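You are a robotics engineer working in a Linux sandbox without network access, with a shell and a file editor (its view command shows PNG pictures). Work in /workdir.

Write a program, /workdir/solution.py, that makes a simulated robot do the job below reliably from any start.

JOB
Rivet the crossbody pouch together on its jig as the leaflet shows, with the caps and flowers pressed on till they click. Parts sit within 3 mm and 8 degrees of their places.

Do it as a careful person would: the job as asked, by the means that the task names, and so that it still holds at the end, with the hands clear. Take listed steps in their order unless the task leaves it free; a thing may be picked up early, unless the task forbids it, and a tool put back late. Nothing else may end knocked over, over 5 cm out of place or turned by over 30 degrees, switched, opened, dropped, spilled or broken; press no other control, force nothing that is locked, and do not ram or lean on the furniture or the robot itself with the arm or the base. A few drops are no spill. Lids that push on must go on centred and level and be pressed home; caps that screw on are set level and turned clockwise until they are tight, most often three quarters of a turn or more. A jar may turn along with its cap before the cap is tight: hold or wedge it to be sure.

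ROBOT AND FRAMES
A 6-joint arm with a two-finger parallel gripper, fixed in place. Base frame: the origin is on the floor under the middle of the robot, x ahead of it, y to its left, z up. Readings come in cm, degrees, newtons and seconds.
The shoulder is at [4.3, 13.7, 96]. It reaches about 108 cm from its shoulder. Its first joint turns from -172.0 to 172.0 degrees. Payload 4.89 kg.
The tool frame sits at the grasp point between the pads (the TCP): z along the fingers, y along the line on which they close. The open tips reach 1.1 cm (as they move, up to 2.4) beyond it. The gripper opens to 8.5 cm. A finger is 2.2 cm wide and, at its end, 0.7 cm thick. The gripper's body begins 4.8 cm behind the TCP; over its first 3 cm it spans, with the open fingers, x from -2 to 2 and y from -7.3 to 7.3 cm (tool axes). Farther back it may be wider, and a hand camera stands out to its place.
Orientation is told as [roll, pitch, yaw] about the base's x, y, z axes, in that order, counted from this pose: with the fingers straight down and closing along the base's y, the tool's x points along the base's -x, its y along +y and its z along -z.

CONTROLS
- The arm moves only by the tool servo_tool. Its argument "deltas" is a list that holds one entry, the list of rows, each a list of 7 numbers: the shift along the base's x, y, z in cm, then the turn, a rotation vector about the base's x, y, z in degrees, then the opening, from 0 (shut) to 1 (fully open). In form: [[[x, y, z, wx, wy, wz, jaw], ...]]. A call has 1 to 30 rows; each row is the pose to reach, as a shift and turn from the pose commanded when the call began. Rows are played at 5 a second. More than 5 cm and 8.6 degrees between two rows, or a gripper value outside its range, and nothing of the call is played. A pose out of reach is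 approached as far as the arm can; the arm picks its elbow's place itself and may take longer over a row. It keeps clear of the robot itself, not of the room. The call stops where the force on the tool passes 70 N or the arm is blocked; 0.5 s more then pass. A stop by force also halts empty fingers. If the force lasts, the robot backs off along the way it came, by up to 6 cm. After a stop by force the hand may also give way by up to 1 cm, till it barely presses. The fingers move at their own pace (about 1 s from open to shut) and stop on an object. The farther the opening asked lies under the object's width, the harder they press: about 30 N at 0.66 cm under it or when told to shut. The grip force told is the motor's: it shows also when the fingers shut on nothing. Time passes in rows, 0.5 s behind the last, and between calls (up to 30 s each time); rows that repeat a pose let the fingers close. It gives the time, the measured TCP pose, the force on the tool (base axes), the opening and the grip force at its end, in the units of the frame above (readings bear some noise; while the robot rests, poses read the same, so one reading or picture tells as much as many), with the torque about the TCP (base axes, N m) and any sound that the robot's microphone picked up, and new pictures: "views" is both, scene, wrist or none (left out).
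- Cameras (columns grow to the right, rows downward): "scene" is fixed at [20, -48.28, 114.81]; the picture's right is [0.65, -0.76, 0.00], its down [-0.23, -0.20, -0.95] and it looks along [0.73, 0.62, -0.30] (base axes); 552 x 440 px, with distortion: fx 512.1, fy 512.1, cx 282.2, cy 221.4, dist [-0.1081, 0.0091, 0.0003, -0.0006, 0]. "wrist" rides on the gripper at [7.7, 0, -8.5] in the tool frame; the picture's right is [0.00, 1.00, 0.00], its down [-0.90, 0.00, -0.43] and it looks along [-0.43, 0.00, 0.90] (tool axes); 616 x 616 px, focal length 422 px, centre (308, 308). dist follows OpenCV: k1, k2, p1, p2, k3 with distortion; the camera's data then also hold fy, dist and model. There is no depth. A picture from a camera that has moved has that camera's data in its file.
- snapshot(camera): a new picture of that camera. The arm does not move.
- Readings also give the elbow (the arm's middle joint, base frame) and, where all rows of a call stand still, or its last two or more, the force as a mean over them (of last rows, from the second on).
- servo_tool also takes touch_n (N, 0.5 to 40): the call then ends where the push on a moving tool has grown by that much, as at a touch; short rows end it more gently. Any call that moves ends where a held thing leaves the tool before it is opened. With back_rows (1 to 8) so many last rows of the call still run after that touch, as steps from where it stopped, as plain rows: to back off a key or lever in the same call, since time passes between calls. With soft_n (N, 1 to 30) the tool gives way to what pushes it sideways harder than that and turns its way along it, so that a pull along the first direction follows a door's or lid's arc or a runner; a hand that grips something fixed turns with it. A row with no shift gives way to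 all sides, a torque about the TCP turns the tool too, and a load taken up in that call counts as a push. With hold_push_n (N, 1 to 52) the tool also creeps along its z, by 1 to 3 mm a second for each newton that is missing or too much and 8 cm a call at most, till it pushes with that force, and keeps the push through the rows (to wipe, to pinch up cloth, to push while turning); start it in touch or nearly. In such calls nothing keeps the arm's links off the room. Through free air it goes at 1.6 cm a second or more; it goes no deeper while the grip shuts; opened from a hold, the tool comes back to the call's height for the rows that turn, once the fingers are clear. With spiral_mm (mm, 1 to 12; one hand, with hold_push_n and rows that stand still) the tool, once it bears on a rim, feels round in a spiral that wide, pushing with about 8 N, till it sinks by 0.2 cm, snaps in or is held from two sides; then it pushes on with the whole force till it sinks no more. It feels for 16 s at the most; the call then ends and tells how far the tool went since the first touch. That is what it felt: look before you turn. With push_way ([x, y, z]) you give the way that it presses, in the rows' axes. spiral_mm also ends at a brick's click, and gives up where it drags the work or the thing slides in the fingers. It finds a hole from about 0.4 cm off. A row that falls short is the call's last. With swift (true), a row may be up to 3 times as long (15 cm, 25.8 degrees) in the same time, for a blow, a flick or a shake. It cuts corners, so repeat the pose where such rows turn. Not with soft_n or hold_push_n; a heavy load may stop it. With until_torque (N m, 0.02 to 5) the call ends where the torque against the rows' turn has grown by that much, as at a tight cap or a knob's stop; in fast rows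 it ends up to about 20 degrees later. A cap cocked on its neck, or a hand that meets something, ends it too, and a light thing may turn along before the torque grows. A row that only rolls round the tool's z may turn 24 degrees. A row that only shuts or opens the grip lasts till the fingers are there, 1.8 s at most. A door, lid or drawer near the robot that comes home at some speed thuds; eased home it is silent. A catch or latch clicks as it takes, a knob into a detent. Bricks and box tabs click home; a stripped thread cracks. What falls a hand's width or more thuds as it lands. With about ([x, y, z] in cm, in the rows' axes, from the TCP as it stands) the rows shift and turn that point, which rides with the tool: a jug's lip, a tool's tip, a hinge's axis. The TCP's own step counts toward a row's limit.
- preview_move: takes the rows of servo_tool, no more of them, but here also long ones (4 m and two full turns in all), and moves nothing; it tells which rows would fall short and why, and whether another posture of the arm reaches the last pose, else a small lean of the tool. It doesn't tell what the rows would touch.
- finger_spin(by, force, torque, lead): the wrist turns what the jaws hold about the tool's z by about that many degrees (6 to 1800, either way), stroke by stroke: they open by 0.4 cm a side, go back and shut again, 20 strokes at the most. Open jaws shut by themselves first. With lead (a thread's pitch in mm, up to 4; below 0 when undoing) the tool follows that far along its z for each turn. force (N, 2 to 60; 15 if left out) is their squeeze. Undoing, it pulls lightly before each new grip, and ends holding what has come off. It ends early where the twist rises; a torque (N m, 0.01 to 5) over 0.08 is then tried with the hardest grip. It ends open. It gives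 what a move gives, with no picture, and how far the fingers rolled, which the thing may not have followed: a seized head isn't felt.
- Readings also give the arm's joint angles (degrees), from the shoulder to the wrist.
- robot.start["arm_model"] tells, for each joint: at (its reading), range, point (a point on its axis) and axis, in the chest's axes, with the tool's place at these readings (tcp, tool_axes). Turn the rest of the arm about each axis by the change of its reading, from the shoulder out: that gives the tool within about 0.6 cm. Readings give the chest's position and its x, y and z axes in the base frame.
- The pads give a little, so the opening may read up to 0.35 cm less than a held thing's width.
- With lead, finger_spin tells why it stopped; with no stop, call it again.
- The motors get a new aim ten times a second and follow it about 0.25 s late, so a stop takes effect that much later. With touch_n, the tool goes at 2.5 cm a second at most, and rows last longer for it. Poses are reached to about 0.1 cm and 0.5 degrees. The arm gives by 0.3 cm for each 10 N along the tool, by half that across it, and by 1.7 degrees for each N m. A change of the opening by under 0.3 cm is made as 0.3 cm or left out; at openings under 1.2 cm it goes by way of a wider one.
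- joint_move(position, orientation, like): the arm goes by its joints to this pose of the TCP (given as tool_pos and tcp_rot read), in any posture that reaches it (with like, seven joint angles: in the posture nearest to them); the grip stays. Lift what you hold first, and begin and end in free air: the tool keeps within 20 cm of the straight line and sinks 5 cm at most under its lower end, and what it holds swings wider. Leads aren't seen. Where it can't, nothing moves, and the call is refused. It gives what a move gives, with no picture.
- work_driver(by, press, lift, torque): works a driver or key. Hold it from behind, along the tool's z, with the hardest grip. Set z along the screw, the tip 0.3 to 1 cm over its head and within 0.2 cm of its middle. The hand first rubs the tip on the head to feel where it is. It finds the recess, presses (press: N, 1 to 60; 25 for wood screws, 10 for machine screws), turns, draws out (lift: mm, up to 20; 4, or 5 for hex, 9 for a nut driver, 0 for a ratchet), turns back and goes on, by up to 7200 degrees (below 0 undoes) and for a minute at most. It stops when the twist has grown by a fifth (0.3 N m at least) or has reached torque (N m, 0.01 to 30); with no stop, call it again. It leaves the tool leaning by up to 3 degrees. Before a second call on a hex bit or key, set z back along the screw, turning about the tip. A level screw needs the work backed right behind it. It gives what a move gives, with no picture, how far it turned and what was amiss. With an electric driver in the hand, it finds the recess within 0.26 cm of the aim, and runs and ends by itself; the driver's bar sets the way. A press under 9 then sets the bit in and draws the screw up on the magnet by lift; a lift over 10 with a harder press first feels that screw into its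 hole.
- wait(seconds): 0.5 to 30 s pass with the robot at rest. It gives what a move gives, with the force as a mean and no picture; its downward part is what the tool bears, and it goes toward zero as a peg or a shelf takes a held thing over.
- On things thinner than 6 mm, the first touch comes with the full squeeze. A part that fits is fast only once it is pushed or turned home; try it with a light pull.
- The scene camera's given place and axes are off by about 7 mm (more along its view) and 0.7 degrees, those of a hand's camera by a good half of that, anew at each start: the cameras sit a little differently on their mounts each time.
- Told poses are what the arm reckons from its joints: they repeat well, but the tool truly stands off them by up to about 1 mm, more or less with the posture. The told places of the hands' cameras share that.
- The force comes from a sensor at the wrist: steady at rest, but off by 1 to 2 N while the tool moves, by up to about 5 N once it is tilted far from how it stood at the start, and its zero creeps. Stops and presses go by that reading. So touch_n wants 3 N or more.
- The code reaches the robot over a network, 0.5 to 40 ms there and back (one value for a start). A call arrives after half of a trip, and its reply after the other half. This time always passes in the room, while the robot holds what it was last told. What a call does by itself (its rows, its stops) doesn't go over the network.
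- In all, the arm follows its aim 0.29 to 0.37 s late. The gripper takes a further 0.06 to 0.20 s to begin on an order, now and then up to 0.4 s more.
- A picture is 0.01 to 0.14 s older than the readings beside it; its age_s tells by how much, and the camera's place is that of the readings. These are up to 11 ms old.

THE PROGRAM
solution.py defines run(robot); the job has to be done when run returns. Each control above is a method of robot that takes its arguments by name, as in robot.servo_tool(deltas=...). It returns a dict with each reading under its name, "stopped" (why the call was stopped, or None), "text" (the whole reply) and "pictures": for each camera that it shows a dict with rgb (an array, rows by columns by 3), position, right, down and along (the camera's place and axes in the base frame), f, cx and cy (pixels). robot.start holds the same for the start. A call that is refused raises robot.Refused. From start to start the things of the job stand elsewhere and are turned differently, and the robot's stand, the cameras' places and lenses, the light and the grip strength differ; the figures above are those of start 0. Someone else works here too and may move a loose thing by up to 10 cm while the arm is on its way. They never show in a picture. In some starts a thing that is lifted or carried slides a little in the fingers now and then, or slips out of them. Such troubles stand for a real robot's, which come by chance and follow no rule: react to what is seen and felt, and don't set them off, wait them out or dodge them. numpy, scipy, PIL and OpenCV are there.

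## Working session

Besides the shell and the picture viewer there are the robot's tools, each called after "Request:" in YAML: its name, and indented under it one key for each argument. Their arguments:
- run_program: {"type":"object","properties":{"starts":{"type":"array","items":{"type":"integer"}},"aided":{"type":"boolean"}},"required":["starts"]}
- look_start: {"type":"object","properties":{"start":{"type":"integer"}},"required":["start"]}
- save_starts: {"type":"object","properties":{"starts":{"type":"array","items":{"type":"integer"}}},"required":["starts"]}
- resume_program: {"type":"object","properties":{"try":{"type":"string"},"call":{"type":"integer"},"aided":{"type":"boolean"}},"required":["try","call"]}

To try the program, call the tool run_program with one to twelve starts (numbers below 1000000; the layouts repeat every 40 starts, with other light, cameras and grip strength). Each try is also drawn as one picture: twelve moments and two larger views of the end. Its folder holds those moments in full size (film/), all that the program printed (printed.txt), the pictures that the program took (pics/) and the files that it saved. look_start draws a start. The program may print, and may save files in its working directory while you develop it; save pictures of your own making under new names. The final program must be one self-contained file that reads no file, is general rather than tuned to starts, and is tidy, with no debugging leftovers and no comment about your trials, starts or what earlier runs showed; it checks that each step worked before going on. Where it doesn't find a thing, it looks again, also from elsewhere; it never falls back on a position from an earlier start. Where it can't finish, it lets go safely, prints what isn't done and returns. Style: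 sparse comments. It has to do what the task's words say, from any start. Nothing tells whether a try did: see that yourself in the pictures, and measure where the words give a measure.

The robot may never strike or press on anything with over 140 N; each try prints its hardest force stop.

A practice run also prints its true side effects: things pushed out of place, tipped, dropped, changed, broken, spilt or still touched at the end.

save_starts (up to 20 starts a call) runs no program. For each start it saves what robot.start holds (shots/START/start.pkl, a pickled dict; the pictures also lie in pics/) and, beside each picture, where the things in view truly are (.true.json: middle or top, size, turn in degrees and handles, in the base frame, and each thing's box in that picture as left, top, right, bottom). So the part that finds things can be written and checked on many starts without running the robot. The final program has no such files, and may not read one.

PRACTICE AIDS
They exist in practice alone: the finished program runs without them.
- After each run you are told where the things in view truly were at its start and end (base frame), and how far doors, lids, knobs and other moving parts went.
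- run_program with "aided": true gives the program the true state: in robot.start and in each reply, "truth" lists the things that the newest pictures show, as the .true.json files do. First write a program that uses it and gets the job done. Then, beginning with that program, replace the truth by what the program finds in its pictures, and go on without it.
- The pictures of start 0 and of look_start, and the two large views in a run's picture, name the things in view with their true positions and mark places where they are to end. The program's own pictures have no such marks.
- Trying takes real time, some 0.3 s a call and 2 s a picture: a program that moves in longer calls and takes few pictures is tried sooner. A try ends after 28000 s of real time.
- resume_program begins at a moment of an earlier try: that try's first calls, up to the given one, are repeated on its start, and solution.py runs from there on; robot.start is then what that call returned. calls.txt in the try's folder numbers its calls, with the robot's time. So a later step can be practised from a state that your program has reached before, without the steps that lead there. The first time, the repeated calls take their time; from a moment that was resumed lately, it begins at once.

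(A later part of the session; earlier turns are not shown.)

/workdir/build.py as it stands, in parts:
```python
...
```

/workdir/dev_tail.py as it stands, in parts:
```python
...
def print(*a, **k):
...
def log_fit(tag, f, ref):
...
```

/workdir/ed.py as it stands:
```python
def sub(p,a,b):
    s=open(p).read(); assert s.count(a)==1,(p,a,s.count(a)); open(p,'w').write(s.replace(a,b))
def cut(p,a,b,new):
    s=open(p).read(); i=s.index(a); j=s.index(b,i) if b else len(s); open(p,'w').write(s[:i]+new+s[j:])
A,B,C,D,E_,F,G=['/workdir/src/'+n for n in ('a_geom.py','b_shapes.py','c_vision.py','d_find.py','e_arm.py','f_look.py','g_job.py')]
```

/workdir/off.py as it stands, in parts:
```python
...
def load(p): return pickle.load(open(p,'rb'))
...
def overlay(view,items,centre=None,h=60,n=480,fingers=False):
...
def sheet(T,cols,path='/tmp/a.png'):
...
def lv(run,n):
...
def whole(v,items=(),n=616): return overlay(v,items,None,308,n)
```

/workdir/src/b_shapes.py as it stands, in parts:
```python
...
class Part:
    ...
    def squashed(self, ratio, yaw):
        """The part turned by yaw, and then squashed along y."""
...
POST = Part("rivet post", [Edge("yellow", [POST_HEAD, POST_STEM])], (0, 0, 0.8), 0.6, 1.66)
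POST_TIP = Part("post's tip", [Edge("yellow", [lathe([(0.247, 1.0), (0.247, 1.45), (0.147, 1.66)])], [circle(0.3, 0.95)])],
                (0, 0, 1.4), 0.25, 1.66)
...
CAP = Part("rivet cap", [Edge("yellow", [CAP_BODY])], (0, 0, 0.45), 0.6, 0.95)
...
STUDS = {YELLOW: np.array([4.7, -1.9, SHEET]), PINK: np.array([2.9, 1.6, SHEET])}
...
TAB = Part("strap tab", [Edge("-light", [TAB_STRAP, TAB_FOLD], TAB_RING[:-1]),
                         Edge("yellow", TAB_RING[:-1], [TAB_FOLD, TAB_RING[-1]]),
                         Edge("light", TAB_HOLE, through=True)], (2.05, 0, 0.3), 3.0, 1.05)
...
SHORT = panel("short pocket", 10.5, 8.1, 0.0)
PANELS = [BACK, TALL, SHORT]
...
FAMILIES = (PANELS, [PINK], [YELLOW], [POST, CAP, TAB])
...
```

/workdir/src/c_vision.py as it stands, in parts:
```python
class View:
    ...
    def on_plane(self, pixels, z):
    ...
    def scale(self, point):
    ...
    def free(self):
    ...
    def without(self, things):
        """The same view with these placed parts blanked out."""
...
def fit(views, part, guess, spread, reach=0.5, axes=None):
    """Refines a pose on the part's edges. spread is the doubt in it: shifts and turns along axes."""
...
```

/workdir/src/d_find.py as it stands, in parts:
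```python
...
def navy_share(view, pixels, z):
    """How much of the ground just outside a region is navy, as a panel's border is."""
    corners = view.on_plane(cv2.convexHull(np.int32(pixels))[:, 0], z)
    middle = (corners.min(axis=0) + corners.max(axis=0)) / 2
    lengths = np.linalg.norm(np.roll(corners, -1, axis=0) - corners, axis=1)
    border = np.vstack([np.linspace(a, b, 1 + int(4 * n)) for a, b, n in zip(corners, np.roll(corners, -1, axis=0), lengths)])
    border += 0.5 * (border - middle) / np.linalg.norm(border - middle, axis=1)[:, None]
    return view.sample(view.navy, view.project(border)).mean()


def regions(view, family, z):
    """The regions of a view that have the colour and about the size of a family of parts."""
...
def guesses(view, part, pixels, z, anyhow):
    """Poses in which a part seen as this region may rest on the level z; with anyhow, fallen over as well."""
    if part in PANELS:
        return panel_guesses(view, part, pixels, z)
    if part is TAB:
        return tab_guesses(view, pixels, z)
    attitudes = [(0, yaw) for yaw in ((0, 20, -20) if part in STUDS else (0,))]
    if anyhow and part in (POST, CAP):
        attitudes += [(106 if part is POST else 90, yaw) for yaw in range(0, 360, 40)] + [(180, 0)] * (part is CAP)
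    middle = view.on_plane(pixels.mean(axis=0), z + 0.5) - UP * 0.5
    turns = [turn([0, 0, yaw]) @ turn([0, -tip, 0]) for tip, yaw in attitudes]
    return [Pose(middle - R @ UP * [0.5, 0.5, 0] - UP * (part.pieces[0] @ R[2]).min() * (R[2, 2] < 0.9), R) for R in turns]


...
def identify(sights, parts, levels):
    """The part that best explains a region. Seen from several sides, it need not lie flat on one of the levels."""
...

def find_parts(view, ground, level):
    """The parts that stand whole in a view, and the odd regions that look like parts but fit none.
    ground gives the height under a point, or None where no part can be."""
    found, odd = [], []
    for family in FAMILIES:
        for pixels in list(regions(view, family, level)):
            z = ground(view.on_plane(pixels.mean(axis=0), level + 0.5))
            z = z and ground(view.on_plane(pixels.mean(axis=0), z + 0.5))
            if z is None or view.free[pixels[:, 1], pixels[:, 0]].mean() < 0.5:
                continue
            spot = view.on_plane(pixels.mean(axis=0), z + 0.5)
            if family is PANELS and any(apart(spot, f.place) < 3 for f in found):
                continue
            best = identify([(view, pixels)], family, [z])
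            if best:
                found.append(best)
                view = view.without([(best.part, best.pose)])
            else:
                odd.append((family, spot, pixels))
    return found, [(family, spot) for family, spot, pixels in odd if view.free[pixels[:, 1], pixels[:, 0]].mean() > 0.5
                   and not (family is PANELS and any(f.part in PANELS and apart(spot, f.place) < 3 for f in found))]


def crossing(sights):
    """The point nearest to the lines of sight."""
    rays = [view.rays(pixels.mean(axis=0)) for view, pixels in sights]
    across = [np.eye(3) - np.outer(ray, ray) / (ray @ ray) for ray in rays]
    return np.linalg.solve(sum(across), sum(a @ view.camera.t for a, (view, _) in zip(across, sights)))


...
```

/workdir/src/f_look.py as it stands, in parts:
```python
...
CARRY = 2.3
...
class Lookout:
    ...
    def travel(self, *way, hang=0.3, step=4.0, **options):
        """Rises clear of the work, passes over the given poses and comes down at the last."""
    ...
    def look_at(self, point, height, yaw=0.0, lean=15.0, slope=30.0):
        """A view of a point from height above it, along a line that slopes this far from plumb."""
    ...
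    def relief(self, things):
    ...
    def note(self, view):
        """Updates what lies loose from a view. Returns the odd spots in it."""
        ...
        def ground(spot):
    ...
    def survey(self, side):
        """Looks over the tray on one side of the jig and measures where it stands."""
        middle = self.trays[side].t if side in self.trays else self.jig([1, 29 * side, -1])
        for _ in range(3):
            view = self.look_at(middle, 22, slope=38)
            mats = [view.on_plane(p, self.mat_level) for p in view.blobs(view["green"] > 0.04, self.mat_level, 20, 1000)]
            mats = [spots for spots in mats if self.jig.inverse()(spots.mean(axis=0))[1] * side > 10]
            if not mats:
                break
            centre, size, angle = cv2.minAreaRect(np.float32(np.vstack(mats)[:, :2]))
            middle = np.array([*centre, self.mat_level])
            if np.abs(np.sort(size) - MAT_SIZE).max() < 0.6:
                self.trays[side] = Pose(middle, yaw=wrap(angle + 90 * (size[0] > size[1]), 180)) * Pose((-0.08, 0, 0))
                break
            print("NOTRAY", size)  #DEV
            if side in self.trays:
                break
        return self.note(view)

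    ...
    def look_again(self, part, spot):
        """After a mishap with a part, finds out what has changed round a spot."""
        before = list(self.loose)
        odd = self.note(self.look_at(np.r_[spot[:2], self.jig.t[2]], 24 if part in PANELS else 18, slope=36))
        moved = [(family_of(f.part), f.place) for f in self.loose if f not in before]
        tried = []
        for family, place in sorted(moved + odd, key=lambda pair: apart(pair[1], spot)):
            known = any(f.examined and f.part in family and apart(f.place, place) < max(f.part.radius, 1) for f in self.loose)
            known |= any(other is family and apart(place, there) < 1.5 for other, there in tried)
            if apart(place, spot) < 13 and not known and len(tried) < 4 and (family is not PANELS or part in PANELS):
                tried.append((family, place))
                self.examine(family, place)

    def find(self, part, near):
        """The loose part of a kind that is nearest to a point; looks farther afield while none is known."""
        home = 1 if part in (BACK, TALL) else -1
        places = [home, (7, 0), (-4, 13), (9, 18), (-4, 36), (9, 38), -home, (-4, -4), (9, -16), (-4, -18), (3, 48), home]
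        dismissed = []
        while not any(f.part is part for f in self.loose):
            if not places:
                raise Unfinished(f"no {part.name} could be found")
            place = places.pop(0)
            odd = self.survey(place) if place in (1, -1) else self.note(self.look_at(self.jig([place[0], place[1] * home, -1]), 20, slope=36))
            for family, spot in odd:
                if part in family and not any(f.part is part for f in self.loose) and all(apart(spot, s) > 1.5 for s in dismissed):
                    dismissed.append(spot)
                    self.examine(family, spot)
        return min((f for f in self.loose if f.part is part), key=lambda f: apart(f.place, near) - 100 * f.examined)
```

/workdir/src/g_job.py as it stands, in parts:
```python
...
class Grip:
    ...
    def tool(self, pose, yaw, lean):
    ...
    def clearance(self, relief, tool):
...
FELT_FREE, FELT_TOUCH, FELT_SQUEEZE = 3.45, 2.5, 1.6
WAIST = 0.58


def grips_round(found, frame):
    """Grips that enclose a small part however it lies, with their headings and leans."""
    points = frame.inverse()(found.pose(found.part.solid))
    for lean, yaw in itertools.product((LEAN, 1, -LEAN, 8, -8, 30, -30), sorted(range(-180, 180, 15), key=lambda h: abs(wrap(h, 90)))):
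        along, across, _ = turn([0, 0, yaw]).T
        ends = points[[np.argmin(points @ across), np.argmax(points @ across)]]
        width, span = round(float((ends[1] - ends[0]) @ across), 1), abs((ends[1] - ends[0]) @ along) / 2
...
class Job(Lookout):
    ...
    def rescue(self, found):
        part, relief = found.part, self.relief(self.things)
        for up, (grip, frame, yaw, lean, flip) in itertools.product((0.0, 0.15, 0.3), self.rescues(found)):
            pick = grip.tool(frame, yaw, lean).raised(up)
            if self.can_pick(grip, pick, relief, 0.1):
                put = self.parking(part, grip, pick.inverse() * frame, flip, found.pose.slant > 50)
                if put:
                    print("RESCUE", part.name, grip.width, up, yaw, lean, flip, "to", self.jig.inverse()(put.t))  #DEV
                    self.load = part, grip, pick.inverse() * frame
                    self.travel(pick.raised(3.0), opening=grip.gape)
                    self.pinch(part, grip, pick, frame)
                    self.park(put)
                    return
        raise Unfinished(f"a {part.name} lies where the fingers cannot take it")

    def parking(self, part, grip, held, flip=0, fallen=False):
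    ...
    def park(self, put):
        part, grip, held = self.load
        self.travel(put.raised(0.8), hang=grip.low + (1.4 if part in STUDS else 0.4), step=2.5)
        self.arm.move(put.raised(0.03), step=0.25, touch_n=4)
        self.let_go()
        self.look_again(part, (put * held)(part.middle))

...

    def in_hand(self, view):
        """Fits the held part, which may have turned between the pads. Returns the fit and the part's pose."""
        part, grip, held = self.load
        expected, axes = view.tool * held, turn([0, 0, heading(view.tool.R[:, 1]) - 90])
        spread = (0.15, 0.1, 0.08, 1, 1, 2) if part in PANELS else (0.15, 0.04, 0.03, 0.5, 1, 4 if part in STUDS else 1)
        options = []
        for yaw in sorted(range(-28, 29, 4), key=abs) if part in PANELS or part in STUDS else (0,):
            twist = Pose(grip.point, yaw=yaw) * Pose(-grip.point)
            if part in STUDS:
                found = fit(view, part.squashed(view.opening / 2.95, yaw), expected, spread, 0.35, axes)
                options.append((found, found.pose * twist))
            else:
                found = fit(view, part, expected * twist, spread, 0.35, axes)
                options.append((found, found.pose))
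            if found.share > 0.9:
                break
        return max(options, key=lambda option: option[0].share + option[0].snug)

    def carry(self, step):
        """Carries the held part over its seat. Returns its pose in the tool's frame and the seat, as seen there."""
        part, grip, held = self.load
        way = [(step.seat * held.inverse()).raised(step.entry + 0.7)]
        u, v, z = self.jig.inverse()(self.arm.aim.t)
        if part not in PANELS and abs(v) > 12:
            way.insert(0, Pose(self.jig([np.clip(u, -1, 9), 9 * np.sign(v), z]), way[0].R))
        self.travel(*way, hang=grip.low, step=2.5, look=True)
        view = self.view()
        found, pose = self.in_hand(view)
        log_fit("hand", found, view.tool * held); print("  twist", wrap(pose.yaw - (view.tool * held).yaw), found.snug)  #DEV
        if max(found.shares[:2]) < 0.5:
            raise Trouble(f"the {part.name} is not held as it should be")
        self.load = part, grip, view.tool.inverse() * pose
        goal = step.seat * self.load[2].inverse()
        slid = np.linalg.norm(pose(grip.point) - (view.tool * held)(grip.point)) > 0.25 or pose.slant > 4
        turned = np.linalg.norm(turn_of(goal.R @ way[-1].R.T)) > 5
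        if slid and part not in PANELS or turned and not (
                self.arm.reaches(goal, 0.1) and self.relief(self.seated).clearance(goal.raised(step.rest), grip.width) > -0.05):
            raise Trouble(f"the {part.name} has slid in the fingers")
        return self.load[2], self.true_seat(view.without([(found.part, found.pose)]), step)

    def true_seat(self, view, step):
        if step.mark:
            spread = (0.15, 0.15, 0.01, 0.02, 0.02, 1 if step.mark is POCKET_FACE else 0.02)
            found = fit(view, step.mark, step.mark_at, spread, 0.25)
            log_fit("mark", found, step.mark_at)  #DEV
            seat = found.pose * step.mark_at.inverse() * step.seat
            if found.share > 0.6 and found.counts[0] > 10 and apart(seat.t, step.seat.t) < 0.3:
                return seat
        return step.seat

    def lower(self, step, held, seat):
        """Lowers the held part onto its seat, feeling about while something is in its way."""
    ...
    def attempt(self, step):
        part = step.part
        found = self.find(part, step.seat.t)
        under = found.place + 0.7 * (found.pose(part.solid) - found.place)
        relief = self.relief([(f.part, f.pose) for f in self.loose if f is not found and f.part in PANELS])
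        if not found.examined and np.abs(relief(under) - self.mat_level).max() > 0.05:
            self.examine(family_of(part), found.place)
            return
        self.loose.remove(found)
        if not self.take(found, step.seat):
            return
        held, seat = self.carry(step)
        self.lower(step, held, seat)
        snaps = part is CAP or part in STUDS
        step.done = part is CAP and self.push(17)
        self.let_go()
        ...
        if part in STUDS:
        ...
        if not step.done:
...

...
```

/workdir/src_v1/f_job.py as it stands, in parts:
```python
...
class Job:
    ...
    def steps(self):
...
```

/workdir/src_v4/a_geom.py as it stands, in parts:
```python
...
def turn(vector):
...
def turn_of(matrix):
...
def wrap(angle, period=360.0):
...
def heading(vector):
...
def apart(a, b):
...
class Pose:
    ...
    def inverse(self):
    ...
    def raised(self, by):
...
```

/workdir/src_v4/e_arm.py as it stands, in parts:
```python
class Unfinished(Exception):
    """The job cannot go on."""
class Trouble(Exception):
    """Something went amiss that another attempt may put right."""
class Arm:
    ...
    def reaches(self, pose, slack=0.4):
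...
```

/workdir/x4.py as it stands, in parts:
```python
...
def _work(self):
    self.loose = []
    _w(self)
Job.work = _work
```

View /tmp/a.png

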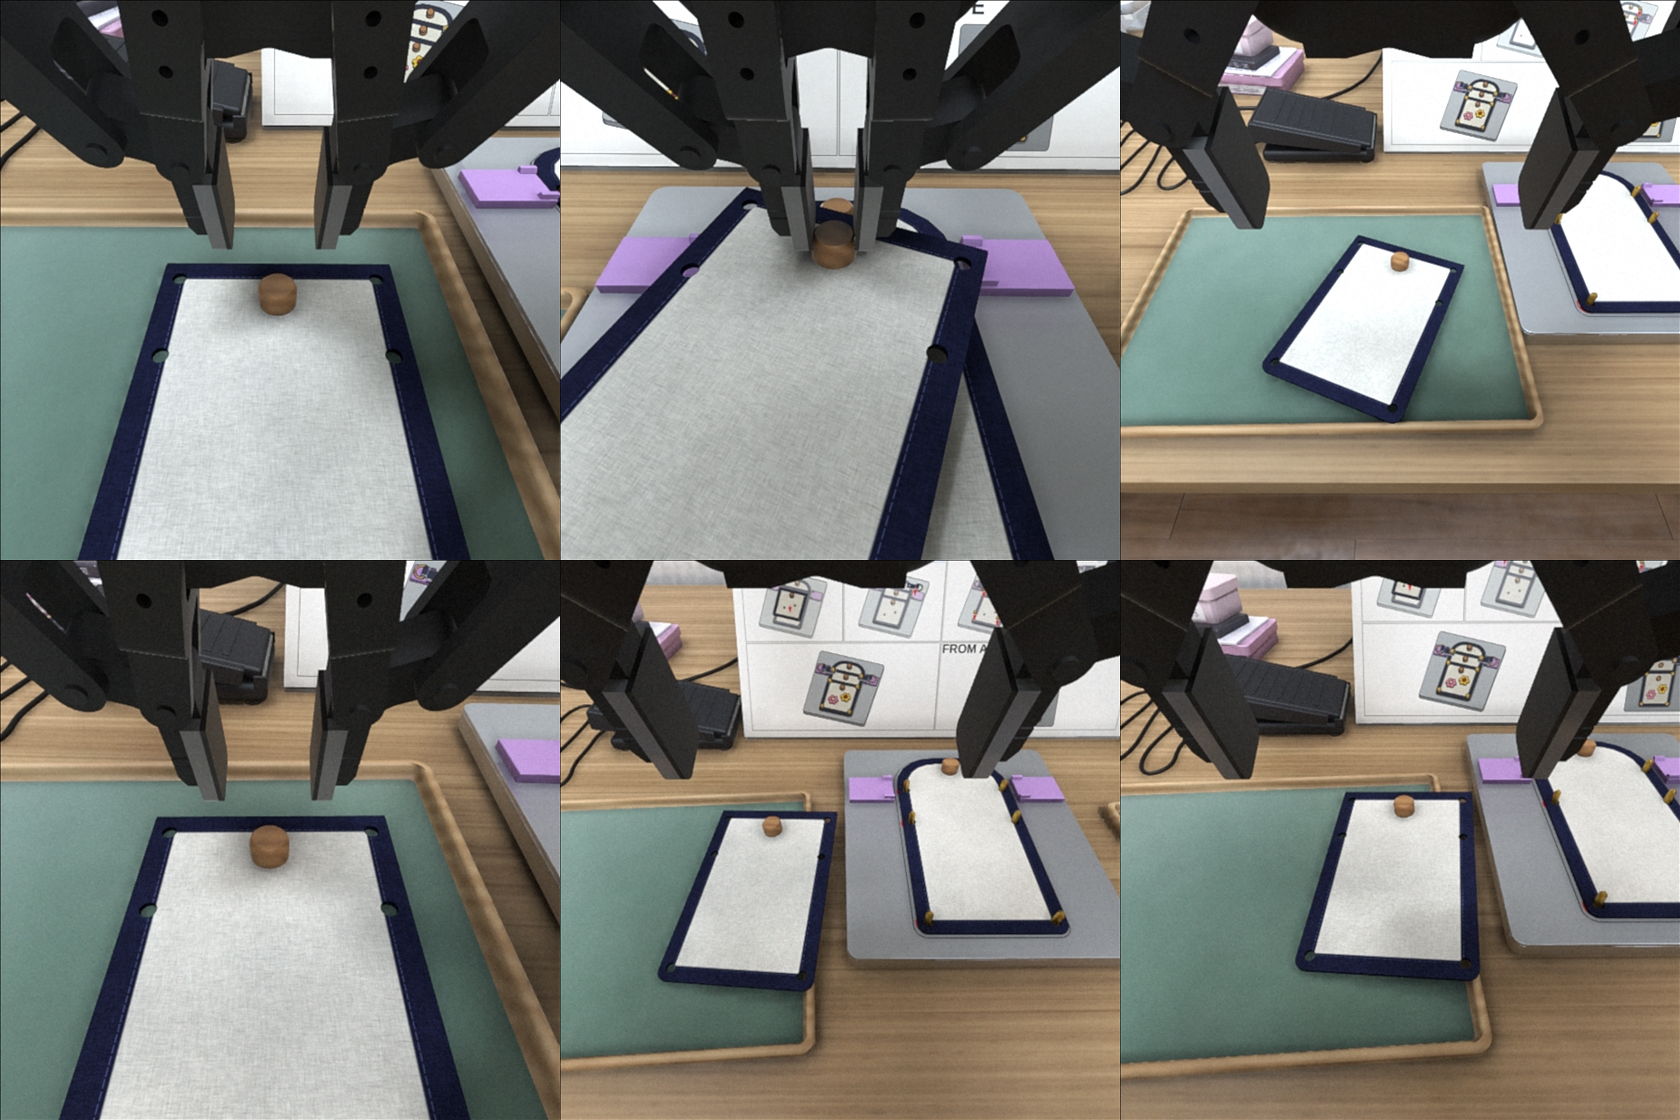

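```bash
cd /workdir && cp -r src src_v5 && cat > e.py <<'E'
from ed import *
cut(G,"    def in_hand(self, view):","    def true_seat",'''    def in_hand(self, view):
        """Fits the held part, which may have turned between the pads. Returns the fit and the part's pose."""
        part, grip, held = self.load
        expected, axes = view.tool * held, turn([0, 0, heading(view.tool.R[:, 1]) - 90])
        spread = (0.15, 0.1, 0.08, 1, 3, 2) if part in PANELS else (0.15, 0.04, 0.03, 0.5, 1, 4 if part in STUDS else 1)
        droops = range(0, 25, 6) if part in PANELS else (0,)
        yaws = range(-28, 29, 4) if part in PANELS or part in STUDS else (0,)
        options = []
        for droop, yaw in sorted(itertools.product(droops, yaws), key=lambda pair: pair[0] + 2 * abs(pair[1])):
            twist = Pose(part.centre, turn([0, -droop, 0]) @ turn([0, 0, yaw])) * Pose(-part.centre)
            if part in STUDS:
                found = fit(view, part.squashed(view.opening / 2.95, yaw), expected, spread, 0.35, axes)
                options.append((found, found.pose * twist))
            else:
                found = fit(view, part, expected * twist, spread, 0.35, axes)
                options.append((found, found.pose))
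            if found.share > 0.9:
                break
        return max(options, key=lambda option: option[0].share + option[0].snug)

    def carry(self, step, height):
        """Carries the held part to a height over its seat and sees how it is held. Returns the view without it."""
        part, grip, held = self.load
        way = [(step.seat * held.inverse()).raised(height)]
        u, v, z = self.jig.inverse()(self.arm.aim.t)
        if part not in PANELS and abs(v) > 12:
            way.insert(0, Pose(self.jig([np.clip(u, -1, 9), 9 * np.sign(v), z]), way[0].R))
        self.travel(*way, hang=hang_of(part, grip), step=2.5, look=True)
        view = self.view()
        found, pose = self.in_hand(view)
        log_fit("hand", found, view.tool * held); print("  twist", wrap(pose.yaw - (view.tool * held).yaw), found.snug)  #DEV
        if max(found.shares[:2]) < 0.5:
            raise Trouble(f"the {part.name} is not held as it should be")
        self.load = part, grip, view.tool.inverse() * pose
        goal = step.seat * self.load[2].inverse()
        slid = np.linalg.norm(pose(grip.point) - (view.tool * held)(grip.point)) > 0.25 or pose.slant > 4
        turned = np.linalg.norm(turn_of(goal.R @ way[-1].R.T)) > 5
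        if slid and part not in PANELS or turned and not (
                self.arm.reaches(goal, 0.1) and self.relief(self.seated).clearance(goal.raised(step.rest), grip.width) > -0.05):
            raise Trouble(f"the {part.name} has slid in the fingers")
        return view.without([(found.part, found.pose)])

''')
sub(G,'''        held, seat = self.carry(step)
        self.lower(step, held, seat)
''','''        if part in PANELS:
            self.carry(step, CARRY + DROOP - step.seat.t[2] + self.jig.t[2])
        seat = self.true_seat(self.carry(step, step.entry + 0.7), step)
        self.lower(step, self.load[2], seat)
''')
sub(G,'''WAIST = 0.58

''','''WAIST = 0.58
DROOP = 3.0


def hang_of(part, grip):
    """How far a held part may reach below the fingertips. A panel can droop from its knob."""
    return grip.low + DROOP * (part in PANELS)

''')
sub(G,"hang=grip.low + (1.4 if part in STUDS else 0.4)","hang=hang_of(part, grip) + (1.4 if part in STUDS else 0.4)")
E
python e.py && python build.py 032_start82:101 && cat > x5.py <<'E'

_att = Job.attempt
def _a(self, step):
    if step.part is TAB:
        self.survey(-1); print("NO tray", self.jig.inverse()(self.trays[-1].t)); raise Unfinished("test end")
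    _att(self, step)
Job.attempt = _a
E
python build.py 032_start82:101 x5.py
```

```text
(no output)
```

Request:
resume_program:
  try: "032_start82"
  call: 101

```text
start 82: the program ran to its end; ended at 282 s after 24 calls; force stops 0; side effects: none; picture: runs/033_start82/film.png
truly, at the start (base frame, cm): rivet post middle [70.4, -3.8, 76.3], turned -93.0 degrees; rivet post middle [70.1, -8.0, 76.3], turned -93.0 degrees; rivet post middle [69.9, -12.1, 76.3], turned -93.0 degrees; rivet post middle [74.5, -4.0, 76.3], turned -93.0 degrees; rivet post middle [74.3, -8.2, 76.3], turned -93.0 degrees; rivet post middle [74.1, -12.4, 76.3], turned -93.0 degrees; back panel middle [78.0, 46.7, 76.2], turned -89.0 degrees; tall pocket middle [77.9, 32.7, 76.2], turned -89.0 degrees; short pocket middle [81.0, -23.7, 76.2], turned -93.0 degrees; strap tab middle [70.5, -19.2, 76.0], turned -93.0 degrees; strap tab middle [70.1, -26.2, 76.0], turned -93.0 degrees; rivet cap middle [78.7, -4.2, 76.0], turned -93.0 degrees; rivet cap middle [78.5, -8.4, 76.0], turned -93.0 degrees; rivet cap middle [78.3, -12.6, 76.0], turned -93.0 degrees; rivet cap middle [82.9, -4.5, 76.0], turned -93.0 degrees; rivet cap middle [82.7, -8.7, 76.0], turned -93.0 degrees
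truly, at the end (base frame, cm): rivet post middle [84.8, 7.1, 77.0], turned -114.0 degrees; rivet post middle [88.8, 7.1, 77.0], turned -94.0 degrees; back panel middle [84.0, 11.5, 77.1], turned -90.0 degrees; tall pocket middle [82.1, 11.5, 77.3], turned -90.0 degrees; short pocket middle [80.1, 11.5, 77.6], turned -90.0 degrees; strap tab middle [70.5, -19.2, 76.0], turned -93.0 degrees; strap tab middle [70.1, -26.2, 76.0], turned -93.0 degrees; rivet cap middle [78.7, -4.2, 76.0], turned -93.0 degrees; rivet cap middle [78.5, -8.4, 76.0], turned -93.0 degrees; rivet cap middle [78.3, -12.6, 76.0], turned -93.0 degrees; rivet cap middle [82.9, -4.5, 76.0], turned -93.0 degrees; rivet cap middle [82.7, -8.7, 76.0], turned -93.0 degrees; rivet cap middle [82.5, -12.9, 76.0], turned -93.0 degrees; felt flower middle [86.6, -5.5, 76.1], turned -93.0 degrees; felt flower middle [86.2, -11.5, 76.1], turned -93.0 degrees; rivet tray middle [77.5, -16.0, 75.6], turned -93.0 degrees
TROUBLE short pocket the part left the fingers v41 [  8.59 -27.44   8.24] 0.0
NO tray [  2.05 -27.46  -0.88]
Not done: left tab, right tab, cap 1, cap 2, cap 3, cap 4, cap 5, cap 6, yellow flower, pink flower (test end).
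```

```bash
cd /workdir && cut -c1-220 runs/033_start82/log.txt; cat > v.py <<'E'
from off import *
T=[whole(lv('033_start82',n),n=560) for n in (41,42,43)]
sheet(T,3)
print(lv('033_start82',41).job.trays[-1].t-lv('033_start82',41).job.jig.t)
E
python v.py
```

```text
== step 8 call 101 t 222.1
plan short pocket 0.9 18.0 0 -3 0.26
close v41 short pocket [ 76.21 -23.47  75.41] d [-0.05  0.   -0.02] [ 0.1  -0.16  0.04] [1.   1.   0.83] [310 310 110]
plan short pocket 0.9 18.0 0 -3 0.23
grip short pocket 1.58 42.1 [-0.06 -0.01  0.05] [0.28 1.1  0.85] 77.7
   ! 233.1 ['stopped in row 6: the held thing left the tool; the commanded pose is now the measured one'] [ 0.5  0.9 -0.2]
TROUBLE short pocket the part left the fingers v41 [  8.59 -27.44   8.24] 0.0
note v42 [('spo', 8.3, -33.1)] odd []
EXAMINED v45 back panel [  8.25 -33.14  -0.33] [('short pocket', array([  3.38, -33.23,  -0.78]), 4, 2, 2.68)]
== step 8 call 111 t 247.4
plan short pocket 0.9 18.0 0 2 0.54
close v46 short pocket [ 78.73 -21.77  75.53] d [ 0.02 -0.01 -0.06] [ 0.12 -0.14  0.03] [1.   0.79 0.74] [311 309 110]
plan short pocket 0.9 18.0 0 2 0.47
grip short pocket 1.58 43.0 [0.   0.01 0.07] [0.79 0.96 0.29] 77.6
hand v47 short pocket [75.32 11.45 81.71] d [ 0.02 -0.01  0.02] [0.03 0.13 0.02] [1.   1.   0.61] [418 244  75]
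  twist 0.022404186784939384 0.7611950135108552
hand v48 short pocket [75.36 11.44 78.48] d [-0.   -0.    0.01] [ 0.02 -0.04  0.  ] [1.   0.97 0.52] [418 244  77]
  twist 0.0024001058014277987 0.728946033146012
  probe [0. 0. 0.] [0.02 0.   1.09] [0.02 0.   0.42] [0.1  0.12 0.15] [0.4 1.1 0.4]
  laid [0.02 0.01 0.02] [0.1  0.12 0.15] [0.8 0.1 0. ]
after v49 short pocket [75.36 11.47 76.84] d [ 0.01  0.01 -0.03] [0.25 0.06 0.15] [1.   0.95 0.91] [459 311 112]
== step 9 call 123 t 275.5
note v50 [] odd []
NO tray [  2.05 -27.46  -0.88]
Not done: left tab, right tab, cap 1, cap 2, cap 3, cap 4, cap 5, cap 6, yellow flower, pink flower (test end).
[  2.057 -27.493  -0.88 ]
```

View /tmp/a.png

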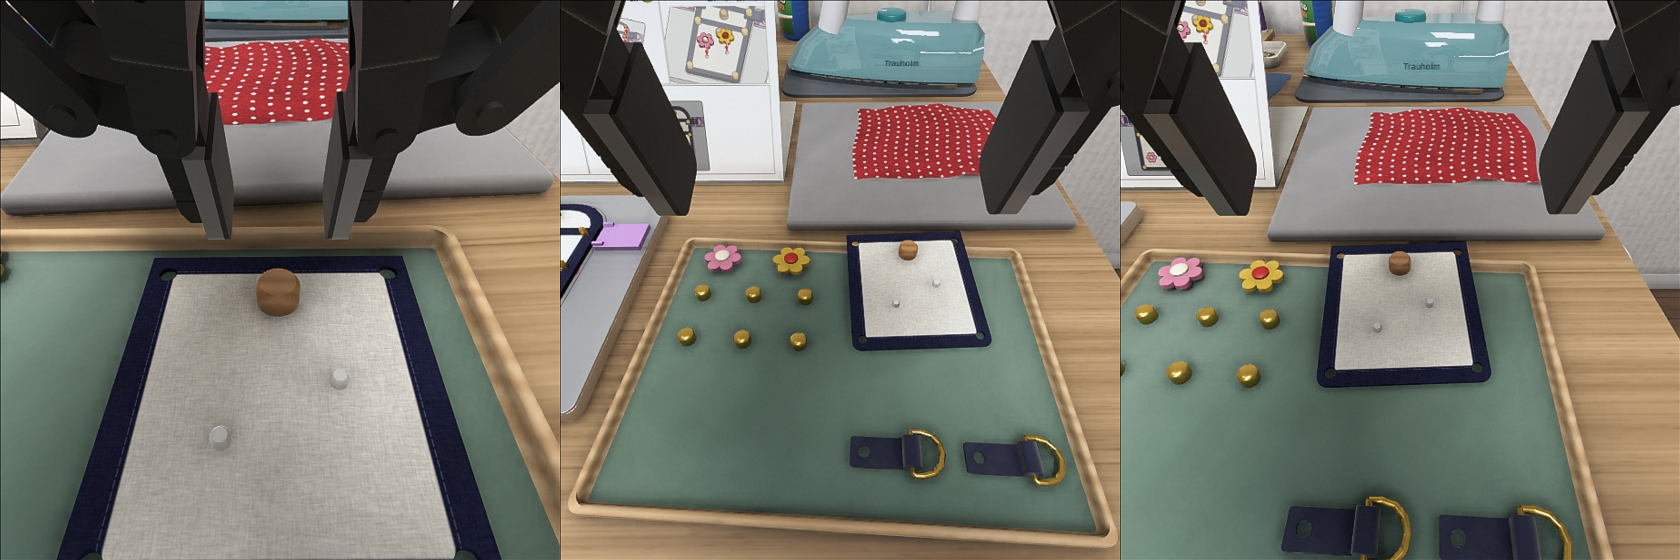

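```bash
cd /workdir && cat mc.py ed.py; cat > e.py <<'E'
from ed import *
sub(D,"border += 0.5 * (border - middle) / np.linalg.norm(border - middle, axis=1)[:, None]","border += 0.5 * (border - middle) / np.maximum(np.linalg.norm(border - middle, axis=1), 0.1)[:, None]")
cut(D,"def find_parts","def crossing",'''def halves(pixels):
    """A region cut in two across its length."""
    centred = pixels - pixels.mean(axis=0)
    along = centred @ np.linalg.svd(centred, full_matrices=False)[2][0]
    return [pixels[along < 0], pixels[along >= 0]]


def find_parts(view, ground, level):
    """The parts that stand whole in a view, and the odd regions that look like parts but fit none.
    ground gives the height under a point, or None where no part can be."""
    found, odd = [], []
    for family in FAMILIES:
        for pixels in list(regions(view, family, level)):
            z = ground(view.on_plane(pixels.mean(axis=0), level + 0.5))
            z = z and ground(view.on_plane(pixels.mean(axis=0), z + 0.5))
            if z is None or view.free[pixels[:, 1], pixels[:, 0]].mean() < 0.5:
                continue
            spot = view.on_plane(pixels.mean(axis=0), z + 0.5)
            if family is PANELS and any(apart(spot, f.place) < 3 for f in found):
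                continue
            fits = [identify([(view, pixels)], family, [z])]
            if not fits[0] and CAP in family and len(pixels) > 2 * view.scale(spot) ** 2:
                fits = [identify([(view, half)], (POST, CAP), [z]) for half in halves(pixels)]
            for best in filter(None, fits):
                found.append(best)
                view = view.without([(best.part, best.pose)])
            if not all(fits):
                odd.append((family, spot, pixels))
    return found, [(family, spot) for family, spot, pixels in odd if view.free[pixels[:, 1], pixels[:, 0]].mean() > 0.3
                   and not (family is PANELS and any(f.part in PANELS and apart(spot, f.place) < 3 for f in found))]


''')
sub(F,'''            print("NOTRAY", size)  #DEV
            if side in self.trays:
                break
''','''            print("NOTRAY", size)  #DEV
            if side in self.trays and apart(middle, self.trays[side].t) < 1.5:
                break
''')
sub(F,'''        before = list(self.loose)
        odd = self.note(self.look_at(np.r_[spot[:2], self.jig.t[2]], 24 if part in PANELS else 18, slope=36))
''','''        before, side = list(self.loose), self.jig.inverse()(spot)[1]
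        if abs(side) > 6 or part in PANELS:
            self.survey(1 if side > 0 else -1)
        odd = self.note(self.look_at(np.r_[spot[:2], self.jig.t[2]], 24 if part in PANELS else 18, slope=36))
''')
sub(F,'''        return min((f for f in self.loose if f.part is part), key=lambda f: apart(f.place, near) - 100 * f.examined)
''','''        return min((f for f in self.loose if f.part is part), key=lambda f: (self.refusals(f), not f.examined, apart(f.place, near)))

    def refusals(self, found):
        return sum(part is found.part and apart(place, found.place) < 0.6 for part, place in self.awkward)
''')
sub(F,'''        self.loose = []
        self.steps = []
''','''        self.loose = []
        self.awkward = []
        self.steps = []
''')
sub(G,'''        raise Unfinished(f"a {part.name} lies where the fingers cannot take it")
''','''        if self.refusals(found) > 1:
            raise Unfinished(f"a {part.name} lies where the fingers cannot take it")
        print("NO GRIP", part.name, self.jig.inverse()(found.place), found.pose.slant)  #DEV
        self.awkward.append((part, found.place))
        self.look_again(part, found.place)
''')
E
python e.py
cat > v.py <<'E'
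from off import *
for n in (54,68,69,70):
    v=lv('032_start82',n); j=v.job; j.loose=[]; j.awkward=[]
    j.note(v)
E
python v.py
```

```text
# Monte Carlo: share of random resting poses for which a rescue plan exists
exec(open('/workdir/off.py').read())
import time
rng=np.random.default_rng(1)
run,n,pn,N=sys.argv[1],int(sys.argv[2]),sys.argv[3],int(sys.argv[4])
v=lv(run,n); j=v.job; part=globals()[pn]; rel=j.relief(j.things); st=[s for s in j.steps if s.part is part][0]
j.arm=_rich(load(sorted(glob.glob(f'/workdir/runs/{run}/state*.pkl'))[0])['state'])['arm']
class Stop(Exception): pass
def tr(*a,**k): raise Stop
j.travel=tr; _p=print; print=lambda *a,**k:None
bad=[]; tot=collections.Counter(); tmax=0
while sum(tot.values())<N:
    u,w=rng.uniform(-8,16),rng.uniform(-17,7); tip=rng.choice([0,106 if part is POST else 90]) if part in (POST,CAP) else 0
    R=turn([0,0,rng.uniform(0,360)])@turn([0,-tip,0]); P=np.vstack(part.pieces)@R.T; c=j.jig([u,w,0]); g=rel(c+P)
    if np.ptp(g)>0.01: continue
    pose=Pose([c[0],c[1],g[0]-(P[:,2].min() if tip else 0)],R); f=Fit(part,pose,[1],[1],1); t=time.time()
    j.arm.tool=Pose(c+UP*5,leaning(0,18))
    try:
        if not j.plan(f,st.seat): j.rescue(f)
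        tot['direct']+=1
    except Stop: tot['rescue']+=1
    except Unfinished: tot['none']+=1; bad.append((round(u,1),round(w,1),int(tip),round(heading(R[:,2] if tip else R[:,0]))))
    tmax=max(tmax,time.time()-t)
_p(pn,dict(tot),round(tmax,1),bad)
def sub(p,a,b):
    s=open(p).read(); assert s.count(a)==1,(p,a,s.count(a)); open(p,'w').write(s.replace(a,b))
def cut(p,a,b,new):
    s=open(p).read(); i=s.index(a); j=s.index(b,i) if b else len(s); open(p,'w').write(s[:i]+new+s[j:])
A,B,C,D,E_,F,G=['/workdir/src/'+n for n in ('a_geom.py','b_shapes.py','c_vision.py','d_find.py','e_arm.py','f_look.py','g_job.py')]
note v0 [('yfl', 10.8, -20.8), ('sta', -5.4, -35.5), ('sta', -5.0, -28.5), ('rca', 2.9, -18.6), ('rca', 3.0, -17.4), ('rca', 3.3, -13.5), ('rca', 7.0, -22.2)] odd []
note v0 [('pfl', 11.2, -14.7), ('rca', 2.9, -18.6), ('rca', 3.1, -17.4), ('rca', 3.3, -13.4), ('rca', 7.0, -22.1), ('rca', 7.3, -17.9), ('rca', 7.5, -13.7)] odd [('rivet post', 10.8, -20.2)]
note v0 [('pfl', 11.2, -14.7), ('rca', 7.0, -22.1), ('rca', 2.9, -18.6), ('rca', 3.1, -17.4), ('rca', 7.2, -17.9), ('rca', 3.3, -13.5), ('rca', 7.5, -13.7)] odd [('back panel', 4.9, -1.8), ('back panel', 4.9, -1.8), ('back panel', 4.9, -1.8), ('rivet post', 10.4, -20.3)]
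note v0 [('pfl', 11.1, -14.7), ('yfl', 10.8, -20.8), ('rca', 3.3, -13.4), ('rca', 7.5, -13.7), ('rca', 3.1, -17.4), ('rca', 2.9, -18.6), ('rca', 7.2, -17.9), ('rca', 7.0, -22.1)] odd []
```

```bash
cd /workdir && grep -A24 "== step 8" runs/032_start80/log.txt | cut -c1-200 | head -48; echo; grep -A26 "== step 11 call" runs/032_start90/log.txt | cut -c1-180 | tail -48 | head -42
```

```text
== step 8 call 85 t 181.3
plan short pocket 0.9 18.0 0 0 0.28
close v35 short pocket [ 84.88 -19.96  75.48] d [ 0.01 -0.03 -0.  ] [-0.18 -0.04 -0.  ] [1.   0.94 0.98] [458 500 103]
plan short pocket 0.9 18.0 0 0 0.28
grip short pocket 1.6 43.0 [-0.03 -0.02  0.02] [-0.65  0.21  0.28] 58.8
hand v36 short pocket [85.31 16.46 78.41] d [ 0.01 -0.   -0.03] [0.05 0.1  0.09] [1.   0.56 0.59] [414 451  70]
  twist 0.0898231197151631 0.6058796838652091
  probe [0. 0. 0.] [ 0.03 -0.01  1.08] [0.07 0.   0.41] [ 0.1  -0.06  0.13] [-0.6  0.1  0.3]
  laid [-0.    0.09  0.02] [0.1  0.04 0.13] [-0.8  0.   0.7]
after v37 short pocket [85.21 16.58 76.88] d [-0.06  0.09  0.03] [-0.18 -0.17  0.13] [0.57 0.93 0.98] [457 500 105]
BAD v37 short pocket [-0.06  0.07  0.01] 0.2462508311526809 0.12789123085755705 [0.57 0.93]
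after v38 short pocket [85.21 16.6  76.91] d [-0.05  0.12  0.05] [-1.94 -0.06  0.06] [0.77 0.63 0.92] [341 465  62]
BAD v38 short pocket [-0.05  0.09  0.04] 1.9454342554806092 0.058928352120545924 [0.77 0.63]
note v39 [('spo', 4.7, 0.1), ('rca', -4.2, -17.0)] odd []
EXAMINED v42 back panel [4.69 0.08 0.76] [('short pocket', array([-0.07,  0.07,  0.56]), 0, 0, 2.65)]
== step 8 call 100 t 216.0
plan short pocket 0.9 18.0 0 0 0.37
close v43 short pocket [85.2  16.6  76.89] d [ 0.   -0.    0.01] [-0.26 -0.64 -0.11] [0.67 0.95 0.99] [392 488 103]
plan short pocket 0.9 18.0 0 0 0.37
grip short pocket 1.6 42.9 [0.05 0.03 0.05] [-0.65  0.09  0.38] 59.6
hand v44 short pocket [85.42 16.42 78.42] d [ 0.07 -0.01 -0.05] [0.39 0.17 0.19] [1.   0.55 0.52] [416 452  69]
  twist 0.1894957287879322 0.6049834026125225
  probe [0. 0. 0.] [-0.01 -0.03  1.07] [ 0.01 -0.02  0.46] [ 0.03  0.26 -0.21] [-0.8  0.   0.2]
  laid [ 0.   -0.03  0.01] [ 0.03  0.26 -0.21] [-0.7  0.   0.2]
after v45 short pocket [85.27 16.52 76.85] d [ 0.01 -0.02 -0.03] [ 0.21  0.08 -0.14] [1.   0.62 0.96] [457 500 104]
== step 9 call 110 t 235.7
== step 9 call 110 t 235.7
plan strap tab 0.9 18.0 0 -90 0.28
close v46 strap tab [ 79.02 -13.88  75.53] d [ 0.04 -0.03  0.  ] [-0.   -0.   -0.24] [0.88 0.92 0.9 ] [177 118  29]
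plan strap tab 0.9 18.0 0 -91 0.28
grip strap tab 1.09 43.0 [ 0.02 -0.03 -0.01] [ 0.35 -0.7   0.87] 55.9
hand v47 strap tab [98.75 20.88 78.51] d [ 0.   -0.03 -0.01] [-0.27  0.48  0.78] [0.73 0.67 0.47] [147  60  30]
  twist 0.7786652199563946 0.5096218373135698
mark v47 post's tip [98.76 20.93 76.11] d [0.   0.01 0.  ] [ 0. -0.  0.] [1.] [8]
  probe [0. 0. 0.] [0.01 0.02 1.14] [0.02 0.04 0.4 ] [ 0.01 -0.23  0.19] [-0.8  0.3  0.4]
  laid [0.02 0.02 0.07] [ 0.01 -0.23  0.19] [-0.7  0.3  1.6]
after v48 strap tab [98.86 20.92 76.92] d [0.08 0.   0.06] [ 0.37 -0.09  0.54] [0.47 0.97 0.04] [179 119  28]
== step 10 call 122 t 265.1
plan strap tab 0.9 18.0 0 -90 0.28
close v49 strap tab [ 78.92 -20.89  75.53] d [ 0.01 -0.05 -0.  ] [-0.    0.    0.33] [0.84 0.95 0.37] [179 116  30]

mark v46 post's tip [98.8  10.87 76.18] d [ 0.01  0.02 -0.  ] [ 0. -0.  0.] [1.] [8]
  probe [0. 0. 0.] [0.01 0.02 0.84] [0.07 0.01 0.77] [ 0.09 -0.18  0.03] [-2.  -0.8 10.7]
  probe [-0.11  0.    0.  ] [-0.03 -0.03  0.84] [ 0.02 -0.01  0.79] [-0.01 -0.38 -0.  ] [-1.5 -1.1 12.5]
  probe [0.11 0.   0.  ] [-0.03  0.02  0.82] [ 0.07 -0.01  0.78] [ 0.09 -0.18  0.03] [-3.5 -1.  12.4]
  probe [-0.05  0.1   0.  ] [-0.01  0.01  0.83] [ 0.07 -0.04  0.76] [-0.01 -0.28 -0.  ] [-1.7 -1.3 12.6]
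  probe [ 0.05 -0.1   0.  ] [-0.03 -0.    0.82] [ 0.03 -0.02  0.78] [ 0.09 -0.18  0.03] [-2.5 -0.6 12.4]
  probe [-0.06 -0.1   0.  ] [-0.02 -0.03  0.83] [ 0.08 -0.02  0.78] [ 0.09 -0.28  0.03] [-1.8 -0.4 12.1]
  probe [0.06 0.1  0.  ] [-0.   -0.04  0.81] [ 0.04 -0.07  0.76] [-0.01 -0.18 -0.  ] [-2.8 -1.6 13. ]
  probe [-0.21  0.    0.  ] [0.01 0.01 0.83] [ 0.07 -0.01  0.77] [ 0.09 -0.38  0.03] [-1.3 -1.  12.6]
  probe [0.21 0.   0.  ] [ 0.04 -0.01  0.81] [ 0.03 -0.01  0.77] [ 0.09 -0.18  0.03] [-2.8 -0.6 12.8]
  probe [-0.17 -0.12  0.  ] [0.02 0.01 0.8 ] [ 0.11 -0.01  0.75] [ 0.18 -0.38 -0.04] [-0.9  0.1 13.7]
  probe [0.17 0.12 0.  ] [-0.01  0.02  0.82] [ 0.05 -0.01  0.74] [ 0.09 -0.28  0.03] [-1.   0.6 12.5]
  probe [-0.17  0.12  0.  ] [-0.01 -0.03  0.9 ] [0.14 0.   0.82] [ 0.09 -0.68  0.03] [ 2.6  0.7 15.4]
  probe [ 0.17 -0.12  0.  ] [-0.03  0.03  0.83] [0.05 0.11 0.76] [-0.1  -0.38  0.07] [-0.7  2.4 15.2]
  probe [-0.06 -0.2   0.  ] [ 0.01 -0.01  0.87] [0.1  0.05 0.84] [-0.1  -0.48  0.07] [-0.1  2.2 15.9]
  probe [0.06 0.2  0.  ] [-0.01  0.    0.81] [ 0.05 -0.04  0.75] [-0.29 -0.48  0.  ] [ 1.1 -0.2 14.9]
  probe [-0.06  0.2   0.  ] [0.01 0.   0.84] [ 0.14 -0.01  0.76] [-0.1  -0.48 -0.03] [ 1.2 -0.7 14.9]
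  probe [ 0.06 -0.2   0.  ] [0.01 0.02 0.85] [0.05 0.11 0.76] [ 0.18 -0.38  0.06] [ 0.2  2.2 15.5]
TROUBLE cap 1 the cap 1 will not go in v46 [13.52  4.25  4.34] 1.12
   ! 360.6 ['stopped in row 4: the force on the tool changed by as much as was asked; the commanded pose now lies on the ro'] [-0.8 -0.7  1.8]
--
== step 11 call 184 t 378.4
plan rivet cap 0.9 18.0 0 0 0.09
close v52 rivet cap [80.97 27.53 75.56] d [-0.03 -0.01  0.  ] [ 0. -0.  0.] [1.] [76]
plan rivet cap 0.9 18.0 0 0 0.09
grip rivet cap 1.12 42.3 [0.05 0.02 0.06] [-1.05 -0.65  1.87] 81.4
hand v53 rivet cap [98.79 10.74 78.53] d [ 0.01 -0.04  0.  ] [-0.01 -0.08 -0.  ] [0.84] [43]
  twist -0.002026148321021992 0.7005352379260814
mark v53 post's tip [98.8  10.84 76.18] d [ 0.01 -0.01 -0.  ] [ 0. -0. -0.] [1.] [15]
  probe [0. 0. 0.] [0.04 0.   0.79] [0.05 0.02 0.13] [-0.01 -0.08 -0.  ] [-1.  -0.3  3. ]
   ! 398.2 ['heard: snap'] [ 0.1 -0.1 17.3]
  push 1.1 [-0.07 -0.01 -0.15] [ 0.1 -0.1 17.3]
== step 12 call 196 t 403.0
plan rivet cap 0.9 18.0 0 60 0.03
close v54 rivet cap [88.26 -9.31 75.6 ] d [-0.02 -0.01  0.  ] [-0. -0.  0.] [1.] [76]
plan rivet cap 0.9 18.0 0 60 0.03
grip rivet cap 1.12 43.0 [-0.02 -0.06 -0.01] [-0.68 -0.55  1.59] 64.9
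hand v55 rivet cap [98.71  2.04 78.55] d [-0.02 -0.05 -0.  ] [-0.   -0.   -0.01] [0.89] [44]
  twist -0.013428298662716998 0.6758287277127561
mark v55 post's tip [98.75  2.05 76.18] d [-0. -0. -0.] [-0.  0.  0.] [1.] [14]
  probe [0. 0. 0.] [-0.05 -0.02  0.78] [-0.03 -0.02  0.18] [-0.   -0.2  -0.01] [-1.1 -0.4  3.4]
   ! 420.9 ['heard: snap'] [-1.9 -1.1 17.5]
```

```bash
cd /workdir && grep -B6 "mark v46" runs/032_start90/log.txt | cut -c1-160; cat > v.py <<'E'
from off import *
T=[]
for n in (37,38,45):
    v=lv('032_start80',n); j=v.job; seat=j.steps[8].seat
    f=fit(v,SHORT,seat,(0.2,0.2,0.1,2,2,4),0.3); print(f.shares,f.pose.slant)
    T.append(whole(v,[(SHORT.edges,f.pose)],600))
for n in (46,53):
    v=lv('032_start90',n); j=v.job; part,grip,held=j.load
    f,pose=j.in_hand(v); print(f.shares,(v.tool.inverse()*pose).t-held.t, v.opening)
    T.append(overlay(v,[(CAP.edges,pose),(POST_TIP.edges,j.steps[0].seat)],pose.t,70,600))
sheet(T,3)
E
python v.py
```

```text
plan rivet cap 0.9 18.0 0 60 0.03
close v45 rivet cap [92.44 -9.45 75.6 ] d [-0.04  0.01  0.  ] [-0. -0.  0.] [0.96] [76]
plan rivet cap 0.9 18.0 0 60 0.03
grip rivet cap 1.12 43.1 [ 0.04 -0.02 -0.04] [-1.18 -1.17  1.58] 52.4
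hand v46 rivet cap [98.6  10.87 78.53] d [-0.18 -0.03 -0.02] [-0.01  0.12 -0.  ] [0.75] [44]
  twist -0.002609043516372367 0.6133080100878436
mark v46 post's tip [98.8  10.87 76.18] d [ 0.01  0.02 -0.  ] [ 0. -0.  0.] [1.] [8]
[0.569 0.928 0.981 0.062 0.118 0.167 0.259] 0.2462508311526809
[0.768 0.632 0.919 0.111 0.222 0.045 0.227] 1.9454342554806092
[1.    0.616 0.962 0.125 0.062 0.352 0.212] 0.22009024905086175
[0.75] [ 0.173 -0.035 -0.04 ] 1.12
[0.837] [-0.009 -0.037  0.001] 1.12
```

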